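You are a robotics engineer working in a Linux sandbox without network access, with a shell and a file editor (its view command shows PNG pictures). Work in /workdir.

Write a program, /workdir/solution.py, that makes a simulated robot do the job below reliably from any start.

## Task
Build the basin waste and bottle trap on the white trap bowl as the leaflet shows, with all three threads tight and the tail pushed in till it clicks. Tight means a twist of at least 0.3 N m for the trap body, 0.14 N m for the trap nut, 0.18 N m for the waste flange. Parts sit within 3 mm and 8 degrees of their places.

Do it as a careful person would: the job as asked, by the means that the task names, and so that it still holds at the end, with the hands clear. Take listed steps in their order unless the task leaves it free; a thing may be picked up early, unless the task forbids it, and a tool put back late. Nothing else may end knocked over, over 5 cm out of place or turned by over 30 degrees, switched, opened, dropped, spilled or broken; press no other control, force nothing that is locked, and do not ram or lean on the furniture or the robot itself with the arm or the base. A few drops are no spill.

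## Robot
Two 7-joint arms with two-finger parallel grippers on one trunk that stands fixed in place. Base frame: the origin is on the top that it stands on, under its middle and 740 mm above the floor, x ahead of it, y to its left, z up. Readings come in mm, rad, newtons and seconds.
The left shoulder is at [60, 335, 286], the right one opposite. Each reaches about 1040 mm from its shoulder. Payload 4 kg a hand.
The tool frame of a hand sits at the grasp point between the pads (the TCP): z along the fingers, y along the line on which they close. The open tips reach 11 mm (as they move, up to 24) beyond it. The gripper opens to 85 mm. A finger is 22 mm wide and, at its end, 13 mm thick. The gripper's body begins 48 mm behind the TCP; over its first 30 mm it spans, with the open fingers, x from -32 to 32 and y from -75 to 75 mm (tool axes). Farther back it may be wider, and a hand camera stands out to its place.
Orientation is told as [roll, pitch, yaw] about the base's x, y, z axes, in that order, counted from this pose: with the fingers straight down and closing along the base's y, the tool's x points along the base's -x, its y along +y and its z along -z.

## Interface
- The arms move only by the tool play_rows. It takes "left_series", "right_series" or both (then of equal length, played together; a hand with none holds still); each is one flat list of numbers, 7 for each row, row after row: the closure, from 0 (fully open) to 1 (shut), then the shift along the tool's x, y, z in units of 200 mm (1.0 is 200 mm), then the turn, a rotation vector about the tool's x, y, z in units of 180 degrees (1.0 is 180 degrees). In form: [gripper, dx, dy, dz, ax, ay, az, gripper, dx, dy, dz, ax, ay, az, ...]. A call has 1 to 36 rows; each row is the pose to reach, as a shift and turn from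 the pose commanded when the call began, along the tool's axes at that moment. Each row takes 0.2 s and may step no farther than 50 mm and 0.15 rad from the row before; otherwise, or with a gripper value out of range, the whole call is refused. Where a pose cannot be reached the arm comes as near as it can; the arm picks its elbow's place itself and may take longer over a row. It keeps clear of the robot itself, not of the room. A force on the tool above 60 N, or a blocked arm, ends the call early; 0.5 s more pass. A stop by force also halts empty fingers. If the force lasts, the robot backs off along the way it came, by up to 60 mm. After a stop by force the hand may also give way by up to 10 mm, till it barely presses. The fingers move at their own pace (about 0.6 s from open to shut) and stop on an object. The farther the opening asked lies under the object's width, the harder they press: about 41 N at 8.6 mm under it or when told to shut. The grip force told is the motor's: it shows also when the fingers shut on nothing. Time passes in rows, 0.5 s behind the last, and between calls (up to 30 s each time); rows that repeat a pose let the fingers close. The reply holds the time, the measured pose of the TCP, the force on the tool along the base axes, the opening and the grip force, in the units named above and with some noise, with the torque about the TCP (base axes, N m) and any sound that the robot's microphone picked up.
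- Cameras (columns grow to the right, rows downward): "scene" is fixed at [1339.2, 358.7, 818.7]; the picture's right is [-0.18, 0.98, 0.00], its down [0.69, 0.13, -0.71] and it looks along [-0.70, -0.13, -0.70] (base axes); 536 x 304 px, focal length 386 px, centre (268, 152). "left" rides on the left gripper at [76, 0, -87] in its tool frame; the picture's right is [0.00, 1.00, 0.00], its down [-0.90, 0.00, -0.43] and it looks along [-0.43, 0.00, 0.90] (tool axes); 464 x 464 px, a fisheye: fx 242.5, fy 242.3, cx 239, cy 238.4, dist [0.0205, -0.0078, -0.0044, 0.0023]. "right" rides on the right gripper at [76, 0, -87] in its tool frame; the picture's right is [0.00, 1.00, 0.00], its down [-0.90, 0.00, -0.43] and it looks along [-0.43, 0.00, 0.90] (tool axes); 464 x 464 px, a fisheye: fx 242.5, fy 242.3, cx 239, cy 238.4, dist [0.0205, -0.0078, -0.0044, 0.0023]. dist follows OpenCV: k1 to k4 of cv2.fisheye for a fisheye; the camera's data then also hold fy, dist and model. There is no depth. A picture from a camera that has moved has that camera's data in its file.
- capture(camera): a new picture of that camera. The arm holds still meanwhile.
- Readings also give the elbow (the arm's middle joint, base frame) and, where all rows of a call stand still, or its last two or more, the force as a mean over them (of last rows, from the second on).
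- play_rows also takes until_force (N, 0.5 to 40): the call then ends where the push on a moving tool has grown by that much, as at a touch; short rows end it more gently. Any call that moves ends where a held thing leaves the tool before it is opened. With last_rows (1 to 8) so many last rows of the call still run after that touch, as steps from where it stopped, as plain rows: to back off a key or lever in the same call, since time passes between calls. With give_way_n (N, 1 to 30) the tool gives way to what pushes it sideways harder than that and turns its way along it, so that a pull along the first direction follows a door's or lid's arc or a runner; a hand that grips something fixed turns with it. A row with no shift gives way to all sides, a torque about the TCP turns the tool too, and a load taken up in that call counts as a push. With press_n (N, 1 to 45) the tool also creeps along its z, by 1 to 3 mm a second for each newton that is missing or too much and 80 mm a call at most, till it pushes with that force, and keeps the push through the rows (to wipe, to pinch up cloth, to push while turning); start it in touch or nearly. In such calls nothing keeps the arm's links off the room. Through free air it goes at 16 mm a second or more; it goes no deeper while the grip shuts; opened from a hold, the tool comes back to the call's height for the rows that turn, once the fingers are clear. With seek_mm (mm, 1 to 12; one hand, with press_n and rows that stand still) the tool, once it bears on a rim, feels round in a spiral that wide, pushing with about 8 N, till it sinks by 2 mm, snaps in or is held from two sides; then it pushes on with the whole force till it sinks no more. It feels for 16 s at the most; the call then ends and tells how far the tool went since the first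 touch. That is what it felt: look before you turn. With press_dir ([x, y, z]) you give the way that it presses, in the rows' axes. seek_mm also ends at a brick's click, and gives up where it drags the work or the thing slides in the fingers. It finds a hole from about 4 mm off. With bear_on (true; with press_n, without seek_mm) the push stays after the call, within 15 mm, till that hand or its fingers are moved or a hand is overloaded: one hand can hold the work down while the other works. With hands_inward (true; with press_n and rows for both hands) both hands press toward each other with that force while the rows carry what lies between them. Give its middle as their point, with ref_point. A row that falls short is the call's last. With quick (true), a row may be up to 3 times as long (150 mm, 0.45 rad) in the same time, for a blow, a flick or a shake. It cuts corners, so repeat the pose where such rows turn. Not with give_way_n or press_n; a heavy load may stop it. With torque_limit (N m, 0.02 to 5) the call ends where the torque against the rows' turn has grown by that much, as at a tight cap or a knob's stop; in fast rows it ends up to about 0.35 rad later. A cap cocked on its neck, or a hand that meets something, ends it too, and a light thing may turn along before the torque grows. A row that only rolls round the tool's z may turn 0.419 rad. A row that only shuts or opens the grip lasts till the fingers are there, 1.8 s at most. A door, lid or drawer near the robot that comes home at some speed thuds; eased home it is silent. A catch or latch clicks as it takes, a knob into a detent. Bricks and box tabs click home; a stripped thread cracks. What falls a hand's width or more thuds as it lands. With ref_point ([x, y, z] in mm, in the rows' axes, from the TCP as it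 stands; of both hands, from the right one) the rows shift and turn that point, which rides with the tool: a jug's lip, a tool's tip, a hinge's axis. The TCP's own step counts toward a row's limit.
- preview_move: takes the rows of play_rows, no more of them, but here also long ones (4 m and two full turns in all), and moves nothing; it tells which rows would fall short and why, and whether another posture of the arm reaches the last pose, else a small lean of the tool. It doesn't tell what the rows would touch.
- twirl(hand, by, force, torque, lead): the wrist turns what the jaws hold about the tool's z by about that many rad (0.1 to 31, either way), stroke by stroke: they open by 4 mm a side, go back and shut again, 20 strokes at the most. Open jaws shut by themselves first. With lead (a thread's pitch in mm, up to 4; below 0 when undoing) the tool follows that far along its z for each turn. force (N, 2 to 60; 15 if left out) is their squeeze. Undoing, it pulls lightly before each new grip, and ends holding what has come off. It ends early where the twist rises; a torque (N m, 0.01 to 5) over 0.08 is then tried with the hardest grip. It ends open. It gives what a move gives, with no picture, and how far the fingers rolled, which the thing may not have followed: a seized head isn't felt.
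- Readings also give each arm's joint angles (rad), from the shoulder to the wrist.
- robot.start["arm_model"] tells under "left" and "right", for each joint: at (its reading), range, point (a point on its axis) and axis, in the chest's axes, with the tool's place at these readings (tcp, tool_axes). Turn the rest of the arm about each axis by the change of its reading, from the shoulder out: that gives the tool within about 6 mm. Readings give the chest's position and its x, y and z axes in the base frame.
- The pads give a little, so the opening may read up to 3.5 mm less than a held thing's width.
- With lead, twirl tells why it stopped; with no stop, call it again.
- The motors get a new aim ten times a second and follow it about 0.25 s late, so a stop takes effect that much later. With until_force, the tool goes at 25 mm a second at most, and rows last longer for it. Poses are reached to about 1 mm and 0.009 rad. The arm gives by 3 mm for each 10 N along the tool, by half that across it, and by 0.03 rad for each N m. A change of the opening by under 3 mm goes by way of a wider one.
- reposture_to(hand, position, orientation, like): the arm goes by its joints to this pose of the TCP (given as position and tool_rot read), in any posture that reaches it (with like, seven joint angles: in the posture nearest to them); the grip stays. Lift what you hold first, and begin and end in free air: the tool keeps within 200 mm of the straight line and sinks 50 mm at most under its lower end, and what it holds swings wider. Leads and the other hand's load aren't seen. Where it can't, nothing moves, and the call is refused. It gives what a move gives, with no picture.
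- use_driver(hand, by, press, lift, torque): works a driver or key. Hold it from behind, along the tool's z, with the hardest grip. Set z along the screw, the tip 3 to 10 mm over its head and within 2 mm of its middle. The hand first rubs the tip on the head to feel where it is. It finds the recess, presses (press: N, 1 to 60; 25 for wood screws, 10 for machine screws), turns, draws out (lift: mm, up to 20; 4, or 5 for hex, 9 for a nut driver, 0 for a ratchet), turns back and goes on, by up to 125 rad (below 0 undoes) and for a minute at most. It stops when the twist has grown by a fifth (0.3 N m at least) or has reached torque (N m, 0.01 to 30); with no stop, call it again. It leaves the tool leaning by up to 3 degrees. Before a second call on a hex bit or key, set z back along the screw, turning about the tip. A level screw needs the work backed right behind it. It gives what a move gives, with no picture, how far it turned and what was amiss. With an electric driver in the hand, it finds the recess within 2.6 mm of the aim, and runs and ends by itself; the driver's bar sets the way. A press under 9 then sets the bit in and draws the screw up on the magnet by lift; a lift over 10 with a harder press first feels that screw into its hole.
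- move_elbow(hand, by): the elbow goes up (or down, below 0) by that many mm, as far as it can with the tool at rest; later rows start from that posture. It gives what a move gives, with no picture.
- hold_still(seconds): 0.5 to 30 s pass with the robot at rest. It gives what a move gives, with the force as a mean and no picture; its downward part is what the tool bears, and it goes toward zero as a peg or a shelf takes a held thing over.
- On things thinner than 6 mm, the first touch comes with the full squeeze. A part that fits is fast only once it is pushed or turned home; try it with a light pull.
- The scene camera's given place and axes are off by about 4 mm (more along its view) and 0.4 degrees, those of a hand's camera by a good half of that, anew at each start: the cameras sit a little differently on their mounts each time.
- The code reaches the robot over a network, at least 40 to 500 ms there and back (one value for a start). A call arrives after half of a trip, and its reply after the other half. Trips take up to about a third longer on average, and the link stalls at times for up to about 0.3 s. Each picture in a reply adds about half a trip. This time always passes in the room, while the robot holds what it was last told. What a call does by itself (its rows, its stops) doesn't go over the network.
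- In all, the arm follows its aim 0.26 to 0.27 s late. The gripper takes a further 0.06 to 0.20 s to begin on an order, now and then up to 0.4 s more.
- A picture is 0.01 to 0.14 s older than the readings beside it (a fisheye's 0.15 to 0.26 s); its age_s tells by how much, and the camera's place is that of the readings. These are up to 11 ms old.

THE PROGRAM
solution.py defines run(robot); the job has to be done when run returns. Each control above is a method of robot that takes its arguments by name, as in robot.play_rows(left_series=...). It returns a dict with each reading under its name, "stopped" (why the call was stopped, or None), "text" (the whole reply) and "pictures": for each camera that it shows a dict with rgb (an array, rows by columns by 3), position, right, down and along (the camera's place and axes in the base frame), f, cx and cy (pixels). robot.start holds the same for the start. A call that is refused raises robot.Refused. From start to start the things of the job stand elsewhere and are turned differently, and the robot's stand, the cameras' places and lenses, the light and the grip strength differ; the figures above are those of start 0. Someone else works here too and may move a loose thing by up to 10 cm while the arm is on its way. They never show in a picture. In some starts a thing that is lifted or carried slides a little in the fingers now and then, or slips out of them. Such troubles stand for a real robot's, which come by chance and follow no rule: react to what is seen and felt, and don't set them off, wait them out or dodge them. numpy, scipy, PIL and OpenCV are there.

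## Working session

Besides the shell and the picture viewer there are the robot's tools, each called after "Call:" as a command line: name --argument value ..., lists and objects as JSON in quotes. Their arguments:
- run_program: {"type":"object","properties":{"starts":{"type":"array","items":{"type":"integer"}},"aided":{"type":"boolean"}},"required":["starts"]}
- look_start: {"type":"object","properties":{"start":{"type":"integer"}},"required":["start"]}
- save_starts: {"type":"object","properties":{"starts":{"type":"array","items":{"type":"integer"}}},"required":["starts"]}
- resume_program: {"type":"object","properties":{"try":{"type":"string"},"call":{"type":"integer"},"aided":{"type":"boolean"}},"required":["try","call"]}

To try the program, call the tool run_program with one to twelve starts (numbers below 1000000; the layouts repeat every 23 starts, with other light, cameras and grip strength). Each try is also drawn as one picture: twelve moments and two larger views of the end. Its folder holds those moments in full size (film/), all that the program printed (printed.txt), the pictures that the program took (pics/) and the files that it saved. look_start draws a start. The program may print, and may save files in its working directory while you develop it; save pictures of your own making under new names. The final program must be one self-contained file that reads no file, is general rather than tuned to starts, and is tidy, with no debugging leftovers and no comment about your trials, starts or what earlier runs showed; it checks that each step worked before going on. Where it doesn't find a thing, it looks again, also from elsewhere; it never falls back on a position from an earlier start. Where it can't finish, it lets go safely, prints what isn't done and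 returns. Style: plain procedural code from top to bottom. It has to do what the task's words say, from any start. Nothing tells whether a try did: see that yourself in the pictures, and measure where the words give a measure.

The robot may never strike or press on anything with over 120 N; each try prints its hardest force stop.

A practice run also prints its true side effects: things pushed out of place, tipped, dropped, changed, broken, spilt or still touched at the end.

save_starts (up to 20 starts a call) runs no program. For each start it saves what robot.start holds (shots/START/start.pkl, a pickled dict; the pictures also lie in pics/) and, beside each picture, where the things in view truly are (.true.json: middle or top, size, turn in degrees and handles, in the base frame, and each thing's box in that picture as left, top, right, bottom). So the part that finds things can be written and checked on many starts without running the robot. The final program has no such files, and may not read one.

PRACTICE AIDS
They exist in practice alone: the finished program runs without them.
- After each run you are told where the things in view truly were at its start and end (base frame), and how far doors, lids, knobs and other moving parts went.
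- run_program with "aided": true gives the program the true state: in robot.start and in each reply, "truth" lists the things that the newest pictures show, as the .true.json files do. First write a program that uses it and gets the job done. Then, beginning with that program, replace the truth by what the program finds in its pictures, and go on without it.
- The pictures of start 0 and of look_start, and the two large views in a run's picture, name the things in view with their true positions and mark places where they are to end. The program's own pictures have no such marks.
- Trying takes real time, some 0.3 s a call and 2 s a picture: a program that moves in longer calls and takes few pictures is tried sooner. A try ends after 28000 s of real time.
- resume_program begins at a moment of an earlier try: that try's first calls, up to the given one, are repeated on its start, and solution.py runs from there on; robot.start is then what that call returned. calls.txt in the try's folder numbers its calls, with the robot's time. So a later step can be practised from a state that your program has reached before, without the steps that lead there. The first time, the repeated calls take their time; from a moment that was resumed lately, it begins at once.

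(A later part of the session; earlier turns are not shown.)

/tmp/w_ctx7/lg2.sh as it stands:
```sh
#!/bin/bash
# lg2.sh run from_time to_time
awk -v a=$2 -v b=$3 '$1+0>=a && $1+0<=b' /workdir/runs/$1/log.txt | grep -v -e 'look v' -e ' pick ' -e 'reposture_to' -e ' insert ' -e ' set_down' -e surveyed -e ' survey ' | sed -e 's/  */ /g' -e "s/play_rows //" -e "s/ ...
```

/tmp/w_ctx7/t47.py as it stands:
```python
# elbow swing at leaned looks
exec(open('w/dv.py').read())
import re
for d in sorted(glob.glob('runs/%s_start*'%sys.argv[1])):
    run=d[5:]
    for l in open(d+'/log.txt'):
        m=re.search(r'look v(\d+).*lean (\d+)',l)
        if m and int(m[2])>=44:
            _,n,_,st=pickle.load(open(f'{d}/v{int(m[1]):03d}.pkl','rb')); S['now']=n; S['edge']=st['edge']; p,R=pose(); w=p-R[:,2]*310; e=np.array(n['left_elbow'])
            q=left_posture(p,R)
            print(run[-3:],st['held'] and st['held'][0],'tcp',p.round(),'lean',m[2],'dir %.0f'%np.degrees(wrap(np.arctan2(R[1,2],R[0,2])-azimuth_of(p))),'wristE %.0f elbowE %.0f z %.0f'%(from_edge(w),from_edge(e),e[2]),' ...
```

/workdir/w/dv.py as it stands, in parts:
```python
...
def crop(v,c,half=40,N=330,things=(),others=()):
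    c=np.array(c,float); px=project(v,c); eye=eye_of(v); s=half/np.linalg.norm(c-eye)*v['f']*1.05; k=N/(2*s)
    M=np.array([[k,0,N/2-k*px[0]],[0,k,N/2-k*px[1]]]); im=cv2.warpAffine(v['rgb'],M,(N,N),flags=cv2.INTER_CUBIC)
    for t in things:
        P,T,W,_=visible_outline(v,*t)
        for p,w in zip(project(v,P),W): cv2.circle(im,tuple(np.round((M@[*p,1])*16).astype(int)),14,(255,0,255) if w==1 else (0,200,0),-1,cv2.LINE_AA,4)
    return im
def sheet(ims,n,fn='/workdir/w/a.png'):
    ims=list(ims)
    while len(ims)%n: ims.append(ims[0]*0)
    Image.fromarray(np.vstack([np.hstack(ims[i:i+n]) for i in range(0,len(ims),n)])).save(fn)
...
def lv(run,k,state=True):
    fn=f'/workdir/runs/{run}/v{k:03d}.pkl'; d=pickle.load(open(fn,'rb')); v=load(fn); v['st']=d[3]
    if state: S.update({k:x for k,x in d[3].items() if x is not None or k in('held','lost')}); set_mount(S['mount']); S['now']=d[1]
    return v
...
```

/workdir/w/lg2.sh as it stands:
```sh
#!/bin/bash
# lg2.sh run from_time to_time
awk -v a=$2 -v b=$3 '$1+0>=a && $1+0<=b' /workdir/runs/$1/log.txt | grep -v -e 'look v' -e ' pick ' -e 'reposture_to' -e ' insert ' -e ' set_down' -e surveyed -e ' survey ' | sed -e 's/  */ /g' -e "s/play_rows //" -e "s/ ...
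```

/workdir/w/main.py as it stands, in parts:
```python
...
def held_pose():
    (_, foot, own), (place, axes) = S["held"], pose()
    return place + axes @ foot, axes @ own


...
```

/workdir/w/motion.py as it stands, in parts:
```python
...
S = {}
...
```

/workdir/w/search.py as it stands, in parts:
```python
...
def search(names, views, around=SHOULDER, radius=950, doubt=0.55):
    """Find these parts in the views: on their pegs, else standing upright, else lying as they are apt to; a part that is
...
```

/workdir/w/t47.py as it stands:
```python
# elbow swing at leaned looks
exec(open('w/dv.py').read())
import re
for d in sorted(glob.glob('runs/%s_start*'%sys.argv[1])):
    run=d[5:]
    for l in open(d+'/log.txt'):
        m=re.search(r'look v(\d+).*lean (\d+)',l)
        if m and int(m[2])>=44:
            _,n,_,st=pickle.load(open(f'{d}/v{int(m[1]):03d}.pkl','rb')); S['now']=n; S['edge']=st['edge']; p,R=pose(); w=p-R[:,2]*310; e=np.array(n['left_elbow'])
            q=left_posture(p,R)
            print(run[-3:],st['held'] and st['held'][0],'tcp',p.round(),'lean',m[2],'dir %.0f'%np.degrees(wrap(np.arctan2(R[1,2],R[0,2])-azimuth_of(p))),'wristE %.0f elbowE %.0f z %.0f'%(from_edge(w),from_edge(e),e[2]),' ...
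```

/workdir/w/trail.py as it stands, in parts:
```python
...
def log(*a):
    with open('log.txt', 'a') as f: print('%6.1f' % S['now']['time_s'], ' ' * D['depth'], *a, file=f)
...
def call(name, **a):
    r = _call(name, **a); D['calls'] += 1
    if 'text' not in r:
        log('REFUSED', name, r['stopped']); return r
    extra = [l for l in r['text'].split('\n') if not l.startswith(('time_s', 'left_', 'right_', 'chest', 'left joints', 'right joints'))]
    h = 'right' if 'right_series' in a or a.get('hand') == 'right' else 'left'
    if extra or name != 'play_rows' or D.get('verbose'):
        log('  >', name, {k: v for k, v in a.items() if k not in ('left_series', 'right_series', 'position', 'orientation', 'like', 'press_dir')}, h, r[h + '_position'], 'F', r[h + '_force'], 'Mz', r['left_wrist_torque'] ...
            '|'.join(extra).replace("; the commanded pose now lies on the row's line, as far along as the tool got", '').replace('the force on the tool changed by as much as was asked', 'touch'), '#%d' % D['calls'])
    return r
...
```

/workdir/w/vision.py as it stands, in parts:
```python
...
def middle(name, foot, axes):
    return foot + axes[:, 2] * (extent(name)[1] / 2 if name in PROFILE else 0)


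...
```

Call:
run_program --starts '[126,127,128,129,130,131,132,133,134,135,136,137]' --aided true

```text
start 126: the program ran to its end; ended at 2539 s after 1082 calls; force stops 0; side effects: bt plug on the floor; picture: runs/026_start126/film.png
truly, at the start (base frame, mm): trap bowl middle [821.0, 517.0, 30.0], turned -154.0 degrees; bowl seal middle [514.0, 207.0, 26.0], turned 44.0 degrees; dip tube middle [403.0, 309.0, 69.0], turned 44.0 degrees; compression washer middle [460.0, 136.0, 5.0], turned -116.0 degrees; basin gasket middle [634.0, 324.0, 27.0], turned 44.0 degrees; hair basket middle [782.0, 388.0, 21.0], turned -159.0 degrees; waste cover middle [638.0, 581.0, 13.0], turned -94.0 degrees; trap body middle [474.0, 378.0, 53.0], turned 44.0 degrees; trap nut middle [707.0, 441.0, 19.0], turned -4.0 degrees; waste tail middle [574.0, 475.0, 64.0], turned 44.0 degrees; waste flange middle [542.0, 290.0, 24.0], turned -125.0 degrees; trap leaflet middle [501.0, 711.0, 133.0], turned 49.0 degrees; trap kit board middle [545.0, 346.0, 16.0], turned 44.0 degrees
truly, at the end (base frame, mm): trap bowl middle [398.0, 21.0, 30.0], turned 151.0 degrees; bowl seal middle [398.0, 21.0, 48.0], turned -155.0 degrees; basin gasket middle [399.0, 20.0, 177.0], turned -39.0 degrees; hair basket middle [398.0, 20.0, 187.0], turned -167.0 degrees; waste cover middle [951.0, 822.0, -725.0], turned -12.0 degrees; trap body middle [407.0, 28.0, 89.0], turned 42.0 degrees; trap nut middle [398.0, 21.0, 128.0], turned 130.0 degrees; waste tail middle [398.0, 21.0, 138.0], turned -39.0 degrees; waste flange middle [398.0, 21.0, 177.0], turned -16.0 degrees; clip pack middle [281.0, 16.0, 9.0], turned 49.0 degrees; olive pack middle [203.0,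 94.0, 9.0], turned 49.0 degrees; trap kit board middle [545.0, 346.0, 16.0], turned 44.0 degrees
Not done, still to be fitted: cover

start 127: the program ran to its end; ended at 1551 s after 736 calls; force stops 0; side effects: none; picture: runs/026_start127/film.png
truly, at the start (base frame, mm): trap bowl middle [708.0, 600.0, 30.0], turned -130.0 degrees; bowl seal middle [520.0, 216.0, 26.0], turned 45.0 degrees; dip tube middle [408.0, 316.0, 69.0], turned 45.0 degrees; compression washer middle [664.0, 507.0, 5.0], turned 92.0 degrees; basin gasket middle [639.0, 335.0, 27.0], turned 45.0 degrees; hair basket middle [736.0, 425.0, 21.0], turned 163.0 degrees; waste cover middle [818.0, 572.0, 13.0], turned 146.0 degrees; trap body middle [478.0, 386.0, 53.0], turned 45.0 degrees; trap nut middle [360.0, 269.0, 11.0], turned 163.0 degrees; waste tail middle [576.0, 484.0, 64.0], turned 45.0 degrees; waste flange middle [618.0, 180.0, 9.0], turned 59.0 degrees; trap leaflet middle [542.0, 687.0, 133.0], turned 45.0 degrees; trap kit board middle [550.0, 356.0, 16.0], turned 45.0 degrees
truly, at the end (base frame, mm): trap bowl middle [410.0, 31.0, 30.0], turned -126.0 degrees; bowl seal middle [410.0, 32.0, 48.0], turned 96.0 degrees; basin gasket middle [410.0, 32.0, 177.0], turned 27.0 degrees; hair basket middle [411.0, 31.0, 187.0], turned 78.0 degrees; waste cover middle [411.0, 32.0, 206.0], turned 94.0 degrees; trap body middle [418.0, 39.0, 89.0], turned 43.0 degrees; trap nut middle [410.0, 31.0, 128.0], turned -176.0 degrees; waste tail middle [410.0, 31.0, 138.0], turned 5.0 degrees; waste flange middle [410.0, 31.0, 177.0], turned 143.0 degrees; clip pack middle [281.0, 16.0, 9.0], turned 49.0 degrees; olive pack middle [203.0, 94.0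, 9.0], turned 49.0 degrees; trap kit board middle [550.0, 356.0, 16.0], turned 45.0 degrees; trap leaflet middle [542.0, 687.0, 133.0], turned 45.0 degrees
The trap is built.

start 128: the program ran to its end; ended at 751 s after 273 calls; force stops 0; side effects: bt seal is still touched; picture: runs/026_start128/film.png
truly, at the start (base frame, mm): trap bowl middle [804.0, 672.0, 30.0], turned -102.0 degrees; bowl seal middle [520.0, 216.0, 26.0], turned 45.0 degrees; dip tube middle [408.0, 316.0, 69.0], turned 45.0 degrees; compression washer middle [699.0, 457.0, 13.0], turned 69.0 degrees; basin gasket middle [639.0, 335.0, 27.0], turned 45.0 degrees; hair basket middle [493.0, 142.0, 21.0], turned -27.0 degrees; waste cover middle [769.0, 328.0, 13.0], turned -39.0 degrees; trap body middle [488.0, 408.0, 53.0], turned -132.0 degrees; trap nut middle [364.0, 247.0, 11.0], turned -112.0 degrees; waste tail middle [576.0, 484.0, 64.0], turned 45.0 degrees; waste flange middle [640.0, 219.0, 9.0], turned -76.0 degrees; trap leaflet middle [415.0, 603.0, 133.0], turned 43.0 degrees
truly, at the end (base frame, mm): trap bowl middle [409.0, 32.0, 30.0], turned -175.0 degrees; bowl seal middle [512.0, -19.0, 34.0], turned 11.0 degrees; dip tube middle [408.0, 316.0, 69.0], turned 45.0 degrees; compression washer middle [699.0, 457.0, 13.0], turned 69.0 degrees; basin gasket middle [639.0, 335.0, 27.0], turned 45.0 degrees; hair basket middle [493.0, 142.0, 21.0], turned -27.0 degrees; waste cover middle [769.0, 328.0, 13.0], turned -39.0 degrees; trap body middle [488.0, 408.0, 53.0], turned -132.0 degrees; trap nut middle [364.0, 247.0, 11.0], turned -112.0 degrees; waste tail middle [576.0, 484.0, 64.0], turned 45.0 degrees; waste flange middle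 [640.0, 219.0, 9.0], turned -76.0 degrees; clip pack middle [281.0, 16.0, 9.0], turned 49.0 degrees; olive pack middle [203.0, 94.0, 9.0], turned 49.0 degrees; trap kit board middle [550.0, 356.0, 16.0], turned 45.0 degrees; trap leaflet middle [415.0, 603.0, 133.0], turned 43.0 degrees
Not done, still to be fitted: seal, tube, body, washer, nut, tail, gasket, flange, basket, cover

start 129: the program ran to its end; ended at 1524 s after 717 calls; force stops 0; side effects: bt flange on the floor; picture: runs/026_start129/film.png
truly, at the start (base frame, mm): trap bowl middle [819.0, 504.0, 30.0], turned 52.0 degrees; bowl seal middle [509.0, 231.0, 26.0], turned 43.0 degrees; dip tube middle [402.0, 335.0, 69.0], turned 43.0 degrees; compression washer middle [455.0, 282.0, 19.0], turned -81.0 degrees; basin gasket middle [633.0, 345.0, 27.0], turned 43.0 degrees; hair basket middle [721.0, 518.0, 21.0], turned -109.0 degrees; waste cover middle [715.0, 315.0, 13.0], turned -131.0 degrees; trap body middle [465.0, 142.0, 39.0], turned -73.0 degrees; trap nut middle [390.0, 241.0, 11.0], turned -102.0 degrees; waste tail middle [576.0, 497.0, 64.0], turned 43.0 degrees; waste flange middle [513.0, 393.0, 24.0], turned -168.0 degrees; trap leaflet middle [480.0, 706.0, 133.0], turned 41.0 degrees; trap kit board middle [544.0, 370.0, 16.0], turned 43.0 degrees
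truly, at the end (base frame, mm): trap bowl middle [398.0, 21.0, 30.0], turned -40.0 degrees; bowl seal middle [398.0, 21.0, 48.0], turned 104.0 degrees; basin gasket middle [398.0, 21.0, 177.0], turned -42.0 degrees; hair basket middle [721.0, 518.0, 21.0], turned -109.0 degrees; waste cover middle [715.0, 315.0, 13.0], turned -131.0 degrees; trap body middle [408.0, 16.0, 89.0], turned -26.0 degrees; trap nut middle [398.0, 21.0, 128.0], turned -46.0 degrees; waste tail middle [398.0, 21.0, 138.0], turned -41.0 degrees; clip pack middle [281.0, 16.0, 9.0], turned 49.0 degrees; olive pack middle [203.0, 94.0, 9.0], turned 49.0 degrees; trap kit board middle [544.0, 370.0, 16.0], turned 43.0 degrees
Not done, still to be fitted: flange, basket, cover

start 130: the program ran to its end; ended at 3056 s after 1217 calls; force stops 0; side effects: none; picture: runs/026_start130/film.png
truly, at the start (base frame, mm): trap bowl middle [700.0, 583.0, 30.0], turned -5.0 degrees; bowl seal middle [517.0, 217.0, 26.0], turned 47.0 degrees; dip tube middle [401.0, 313.0, 69.0], turned 47.0 degrees; compression washer middle [644.0, 244.0, 5.0], turned 157.0 degrees; basin gasket middle [631.0, 340.0, 27.0], turned 47.0 degrees; hair basket middle [693.0, 282.0, 21.0], turned -4.0 degrees; waste cover middle [541.0, 142.0, 13.0], turned -148.0 degrees; trap body middle [754.0, 462.0, 26.0], turned -40.0 degrees; trap nut middle [457.0, 379.0, 25.0], turned -113.0 degrees; waste tail middle [563.0, 488.0, 64.0], turned 47.0 degrees; waste flange middle [785.0, 532.0, 9.0], turned 62.0 degrees; trap leaflet middle [501.0, 726.0, 133.0], turned 49.0 degrees; trap kit board middle [541.0, 358.0, 16.0], turned 47.0 degrees
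truly, at the end (base frame, mm): trap bowl middle [408.0, 31.0, 30.0], turned 3.0 degrees; bowl seal middle [408.0, 32.0, 48.0], turned 96.0 degrees; basin gasket middle [408.0, 31.0, 177.0], turned -37.0 degrees; hair basket middle [708.0, 259.0, 13.0], turned -103.0 degrees; waste cover middle [541.0, 142.0, 13.0], turned -148.0 degrees; trap body middle [412.0, 42.0, 89.0], turned 70.0 degrees; trap nut middle [408.0, 31.0, 128.0], turned -132.0 degrees; waste tail middle [408.0, 31.0, 138.0], turned -122.0 degrees; waste flange middle [408.0, 31.0, 177.0], turned 111.0 degrees; clip pack middle [281.0, 16.0, 9.0], turned 49.0 degrees; olive pack middle [203.0, 94.0, 9.0], turned 49.0 degrees; trap kit board middle [541.0, 358.0, 16.0], turned 47.0 degrees
Not done, still to be fitted: basket, cover

start 131: the program ran to its end; ended at 2462 s after 1011 calls; force stops 0; side effects: none; picture: runs/026_start131/film.png
truly, at the start (base frame, mm): trap bowl middle [821.0, 598.0, 30.0], turned 54.0 degrees; bowl seal middle [555.0, 251.0, 26.0], turned 45.0 degrees; dip tube middle [444.0, 351.0, 69.0], turned 45.0 degrees; compression washer middle [729.0, 609.0, 5.0], turned -37.0 degrees; basin gasket middle [674.0, 370.0, 27.0], turned 45.0 degrees; hair basket middle [451.0, 250.0, 21.0], turned 135.0 degrees; waste cover middle [594.0, 194.0, 13.0], turned 45.0 degrees; trap body middle [536.0, 456.0, 53.0], turned -137.0 degrees; trap nut middle [496.0, 211.0, 18.0], turned -49.0 degrees; waste tail middle [612.0, 520.0, 64.0], turned 45.0 degrees; waste flange middle [369.0, 401.0, 9.0], turned -50.0 degrees; trap leaflet middle [486.0, 712.0, 133.0], turned 48.0 degrees; trap kit board middle [585.0, 391.0, 16.0], turned 45.0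 degrees
truly, at the end (base frame, mm): trap bowl middle [411.0, 30.0, 30.0], turned 0.0 degrees; bowl seal middle [411.0, 30.0, 48.0], turned 57.0 degrees; basin gasket middle [411.0, 30.0, 177.0], turned -39.0 degrees; hair basket middle [411.0, 30.0, 187.0], turned 49.0 degrees; waste cover middle [412.0, 31.0, 206.0], turned 50.0 degrees; trap body middle [403.0, 23.0, 89.0], turned -137.0 degrees; trap nut middle [411.0, 30.0, 128.0], turned 49.0 degrees; waste tail middle [411.0, 30.0, 138.0], turned -40.0 degrees; waste flange middle [411.0, 30.0, 177.0], turned 78.0 degrees; clip pack middle [316.0, 51.0, 9.0], turned 49.0 degrees; olive pack middle [239.0, 129.0, 9.0], turned 49.0 degrees; trap kit board middle [585.0, 391.0, 16.0], turned 45.0 degrees
The trap is built.

start 132: the program ran to its end; ended at 2194 s after 1042 calls; force stops 0; side effects: none; picture: runs/026_start132/film.png
truly, at the start (base frame, mm): trap bowl middle [726.0, 601.0, 30.0], turned -9.0 degrees; bowl seal middle [520.0, 216.0, 26.0], turned 45.0 degrees; dip tube middle [408.0, 316.0, 69.0], turned 45.0 degrees; compression washer middle [661.0, 516.0, 5.0], turned -96.0 degrees; basin gasket middle [639.0, 335.0, 27.0], turned 45.0 degrees; hair basket middle [830.0, 504.0, 21.0], turned 12.0 degrees; waste cover middle [684.0, 282.0, 13.0], turned 47.0 degrees; trap body middle [325.0, 156.0, 25.0], turned -76.0 degrees; trap nut middle [521.0, 388.0, 25.0], turned -110.0 degrees; waste tail middle [576.0, 484.0, 64.0], turned 45.0 degrees; waste flange middle [574.0, 284.0, 23.0], turned -31.0 degrees; trap leaflet middle [419.0, 607.0, 133.0], turned 37.0 degrees; trap kit board middle [550.0, 356.0, 16.0], turned 45.0 degrees
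truly, at the end (base frame, mm): trap bowl middle [408.0, 31.0, 30.0], turned -63.0 degrees; bowl seal middle [408.0, 31.0, 48.0], turned 110.0 degrees; basin gasket middle [408.0, 31.0, 177.0], turned -54.0 degrees; hair basket middle [466.0, 145.0, 13.0], turned -21.0 degrees; waste cover middle [684.0, 282.0, 13.0], turned 47.0 degrees; trap body middle [404.0, 20.0, 89.0], turned -109.0 degrees; trap nut middle [408.0, 31.0, 128.0], turned -106.0 degrees; waste tail middle [408.0, 31.0, 138.0], turned -40.0 degrees; waste flange middle [408.0, 31.0, 177.0], turned -36.0 degrees; clip pack middle [281.0, 16.0, 9.0], turned 49.0 degrees; olive pack middle [203.0, 94.0, 9.0], turned 49.0 degrees; trap kit board middle [550.0, 356.0, 16.0], turned 45.0 degrees; trap leaflet middle [419.0, 607.0, 133.0], turned 37.0 degrees
Not done, still to be fitted: basket, cover

start 133: the simulator could not run this start; take another

start 134: the program ran to its end; ended at 1505 s after 702 calls; force stops 0; side effects: bt gasket is still touched; picture: runs/026_start134/film.png
truly, at the start (base frame, mm): trap bowl middle [730.0, 517.0, 30.0], turned 70.0 degrees; bowl seal middle [520.0, 216.0, 26.0], turned 45.0 degrees; dip tube middle [408.0, 316.0, 69.0], turned 45.0 degrees; compression washer middle [661.0, 590.0, 5.0], turned 12.0 degrees; basin gasket middle [639.0, 335.0, 27.0], turned 45.0 degrees; hair basket middle [579.0, 177.0, 21.0], turned 77.0 degrees; waste cover middle [742.0, 329.0, 13.0], turned 152.0 degrees; trap body middle [694.0, 270.0, 39.0], turned -48.0 degrees; trap nut middle [326.0, 364.0, 11.0], turned -94.0 degrees; waste tail middle [576.0, 484.0, 64.0], turned 45.0 degrees; waste flange middle [540.0, 337.0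, 26.0], turned 45.0 degrees; trap leaflet middle [421.0, 648.0, 133.0], turned 48.0 degrees; trap kit board middle [550.0, 356.0, 16.0], turned 45.0 degrees
truly, at the end (base frame, mm): trap bowl middle [408.0, 32.0, 30.0], turned -19.0 degrees; bowl seal middle [408.0, 32.0, 48.0], turned 94.0 degrees; basin gasket middle [505.0, -11.0, 39.0], turned 20.0 degrees; hair basket middle [579.0, 177.0, 21.0], turned 77.0 degrees; waste cover middle [742.0, 329.0, 13.0], turned 152.0 degrees; trap body middle [415.0, 23.0, 89.0], turned -52.0 degrees; trap nut middle [408.0, 32.0, 128.0], turned -105.0 degrees; waste tail middle [408.0, 32.0, 138.0], turned -56.0 degrees; waste flange middle [539.0, 338.0, 26.0], turned 48.0 degrees; clip pack middle [281.0, 16.0, 9.0], turned 49.0 degrees; olive pack middle [203.0, 94.0, 9.0], turned 49.0 degrees; trap kit board middle [550.0, 356.0, 16.0], turned 45.0 degrees; trap leaflet middle [421.0, 648.0, 133.0], turned 48.0 degrees
Not done, still to be fitted: gasket, flange, basket, cover

start 135: the program ran to its end; ended at 682 s after 324 calls; force stops 0; side effects: none; picture: runs/026_start135/film.png
truly, at the start (base frame, mm): trap bowl middle [709.0, 539.0, 30.0], turned -1.0 degrees; bowl seal middle [520.0, 216.0, 26.0], turned 45.0 degrees; dip tube middle [408.0, 316.0, 69.0], turned 45.0 degrees; compression washer middle [360.0, 240.0, 5.0], turned -58.0 degrees; basin gasket middle [639.0, 335.0, 27.0], turned 45.0 degrees; hair basket middle [734.0, 299.0, 21.0], turned -19.0 degrees; waste cover middle [754.0, 622.0, 13.0], turned 146.0 degrees; trap body middle [503.0, 430.0, 53.0], turned 22.0 degrees; trap nut middle [583.0, 281.0, 25.0], turned -122.0 degrees; waste tail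 middle [576.0, 484.0, 64.0], turned 45.0 degrees; waste flange middle [722.0, 405.0, 23.0], turned -156.0 degrees; trap leaflet middle [482.0, 672.0, 133.0], turned 45.0 degrees; trap kit board middle [550.0, 356.0, 16.0], turned 45.0 degrees
truly, at the end (base frame, mm): trap bowl middle [409.0, 31.0, 30.0], turned 3.0 degrees; bowl seal middle [408.0, 31.0, 48.0], turned 141.0 degrees; dip tube middle [68.0, 441.0, 15.0], turned -36.0 degrees; compression washer middle [360.0, 240.0, 5.0], turned -58.0 degrees; basin gasket middle [639.0, 335.0, 27.0], turned 45.0 degrees; hair basket middle [734.0, 299.0, 21.0], turned -19.0 degrees; waste cover middle [754.0, 622.0, 13.0], turned 146.0 degrees; trap body middle [503.0, 430.0, 53.0], turned 22.0 degrees; trap nut middle [583.0, 281.0, 25.0], turned -122.0 degrees; waste tail middle [576.0, 484.0, 64.0], turned 45.0 degrees; waste flange middle [722.0, 405.0, 23.0], turned -156.0 degrees; clip pack middle [281.0, 16.0, 9.0], turned 49.0 degrees; olive pack middle [203.0, 94.0, 9.0], turned 49.0 degrees; trap kit board middle [550.0, 356.0, 16.0], turned 45.0 degrees
Not done, still to be fitted: tube, body, washer, nut, tail, gasket, flange, basket, cover

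start 136: the program ran to its end; ended at 1846 s after 728 calls; force stops 0; side effects: none; picture: runs/026_start136/film.png
truly, at the start (base frame, mm): trap bowl middle [826.0, 482.0, 30.0], turned 111.0 degrees; bowl seal middle [520.0, 216.0, 26.0], turned 45.0 degrees; dip tube middle [408.0, 316.0, 69.0], turned 45.0 degrees; compression washer middle [631.0, 249.0, 12.0], turned -66.0 degrees; basin gasket middle [639.0, 335.0, 27.0], turned 45.0 degrees; hair basket middle [776.0, 430.0, 16.0], turned 129.0 degrees; waste cover middle [658.0, 528.0, 13.0], turned 56.0 degrees; trap body middle [326.0, 302.0, 39.0], turned 147.0 degrees; trap nut middle [746.0, 305.0, 11.0], turned -148.0 degrees; waste tail middle [576.0, 484.0, 64.0], turned 45.0 degrees; waste flange middle [549.0, 130.0, 9.0], turned -8.0 degrees; trap leaflet middle [444.0, 611.0, 133.0], turned 39.0 degrees; trap kit board middle [550.0, 356.0, 16.0], turned 45.0 degrees
truly, at the end (base frame, mm): trap bowl middle [408.0, 30.0, 30.0], turned 52.0 degrees; bowl seal middle [408.0, 30.0, 48.0], turned 96.0 degrees; basin gasket middle [408.0, 30.0, 177.0], turned -39.0 degrees; waste cover middle [408.0, 29.0, 206.0], turned -124.0 degrees; trap body middle [400.0, 37.0, 89.0], turned 142.0 degrees; trap nut middle [408.0, 30.0, 128.0], turned -144.0 degrees; waste tail middle [408.0, 30.0, 138.0], turned 44.0 degrees; waste flange middle [408.0, 30.0, 177.0], turned -15.0 degrees; clip pack middle [281.0, 16.0, 9.0], turned 49.0 degrees; olive pack middle [203.0, 94.0, 9.0], turned 49.0 degrees; trap kit board middle [550.0, 356.0, 16.0], turned 45.0 degrees; trap leaflet middle [444.0, 611.0, 133.0], turned 39.0 degrees
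The trap is built.

start 137: the program ran to its end; ended at 1606 s after 667 calls; force stops 0; side effects: none; picture: runs/026_start137/film.png
truly, at the start (base frame, mm): trap bowl middle [857.0, 512.0, 30.0], turned 179.0 degrees; bowl seal middle [520.0, 216.0, 26.0], turned 45.0 degrees; dip tube middle [408.0, 316.0, 69.0], turned 45.0 degrees; compression washer middle [620.0, 201.0, 5.0], turned -168.0 degrees; basin gasket middle [639.0, 335.0, 27.0], turned 45.0 degrees; hair basket middle [687.0, 260.0, 21.0], turned 118.0 degrees; waste cover middle [741.0, 394.0, 27.0], turned -34.0 degrees; trap body middle [707.0, 495.0, 39.0], turned 60.0 degrees; trap nut middle [427.0, 168.0, 11.0], turned -150.0 degrees; waste tail middle [576.0, 484.0, 64.0], turned 45.0 degrees; waste flange middle [348.0, 368.0, 9.0], turned 169.0 degrees; trap leaflet middle [472.0, 685.0, 133.0], turned 51.0 degrees; trap kit board middle [550.0, 356.0, 16.0], turned 45.0 degrees
truly, at the end (base frame, mm): trap bowl middle [409.0, 31.0, 30.0], turned 18.0 degrees; bowl seal middle [409.0, 32.0, 48.0], turned 93.0 degrees; basin gasket middle [408.0, 32.0, 177.0], turned -40.0 degrees; hair basket middle [687.0, 260.0, 21.0], turned 118.0 degrees; waste cover middle [741.0, 394.0, 27.0], turned -34.0 degrees; trap body middle [415.0, 40.0, 89.0], turned 54.0 degrees; trap nut middle [409.0, 31.0, 128.0], turned -146.0 degrees; waste tail middle [409.0, 31.0, 138.0], turned -40.0 degrees; waste flange middle [147.0, 344.0, 9.0], turned 17.0 degrees; clip pack middle [281.0, 16.0, 9.0], turned 49.0 degrees; olive pack middle [203.0, 94.0, 9.0], turned 49.0 degrees; trap kit board middle [550.0, 356.0, 16.0], turned 45.0 degrees; trap leaflet middle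 [472.0, 685.0, 133.0], turned 51.0 degrees
Not done, still to be fitted: flange, basket, cover
```

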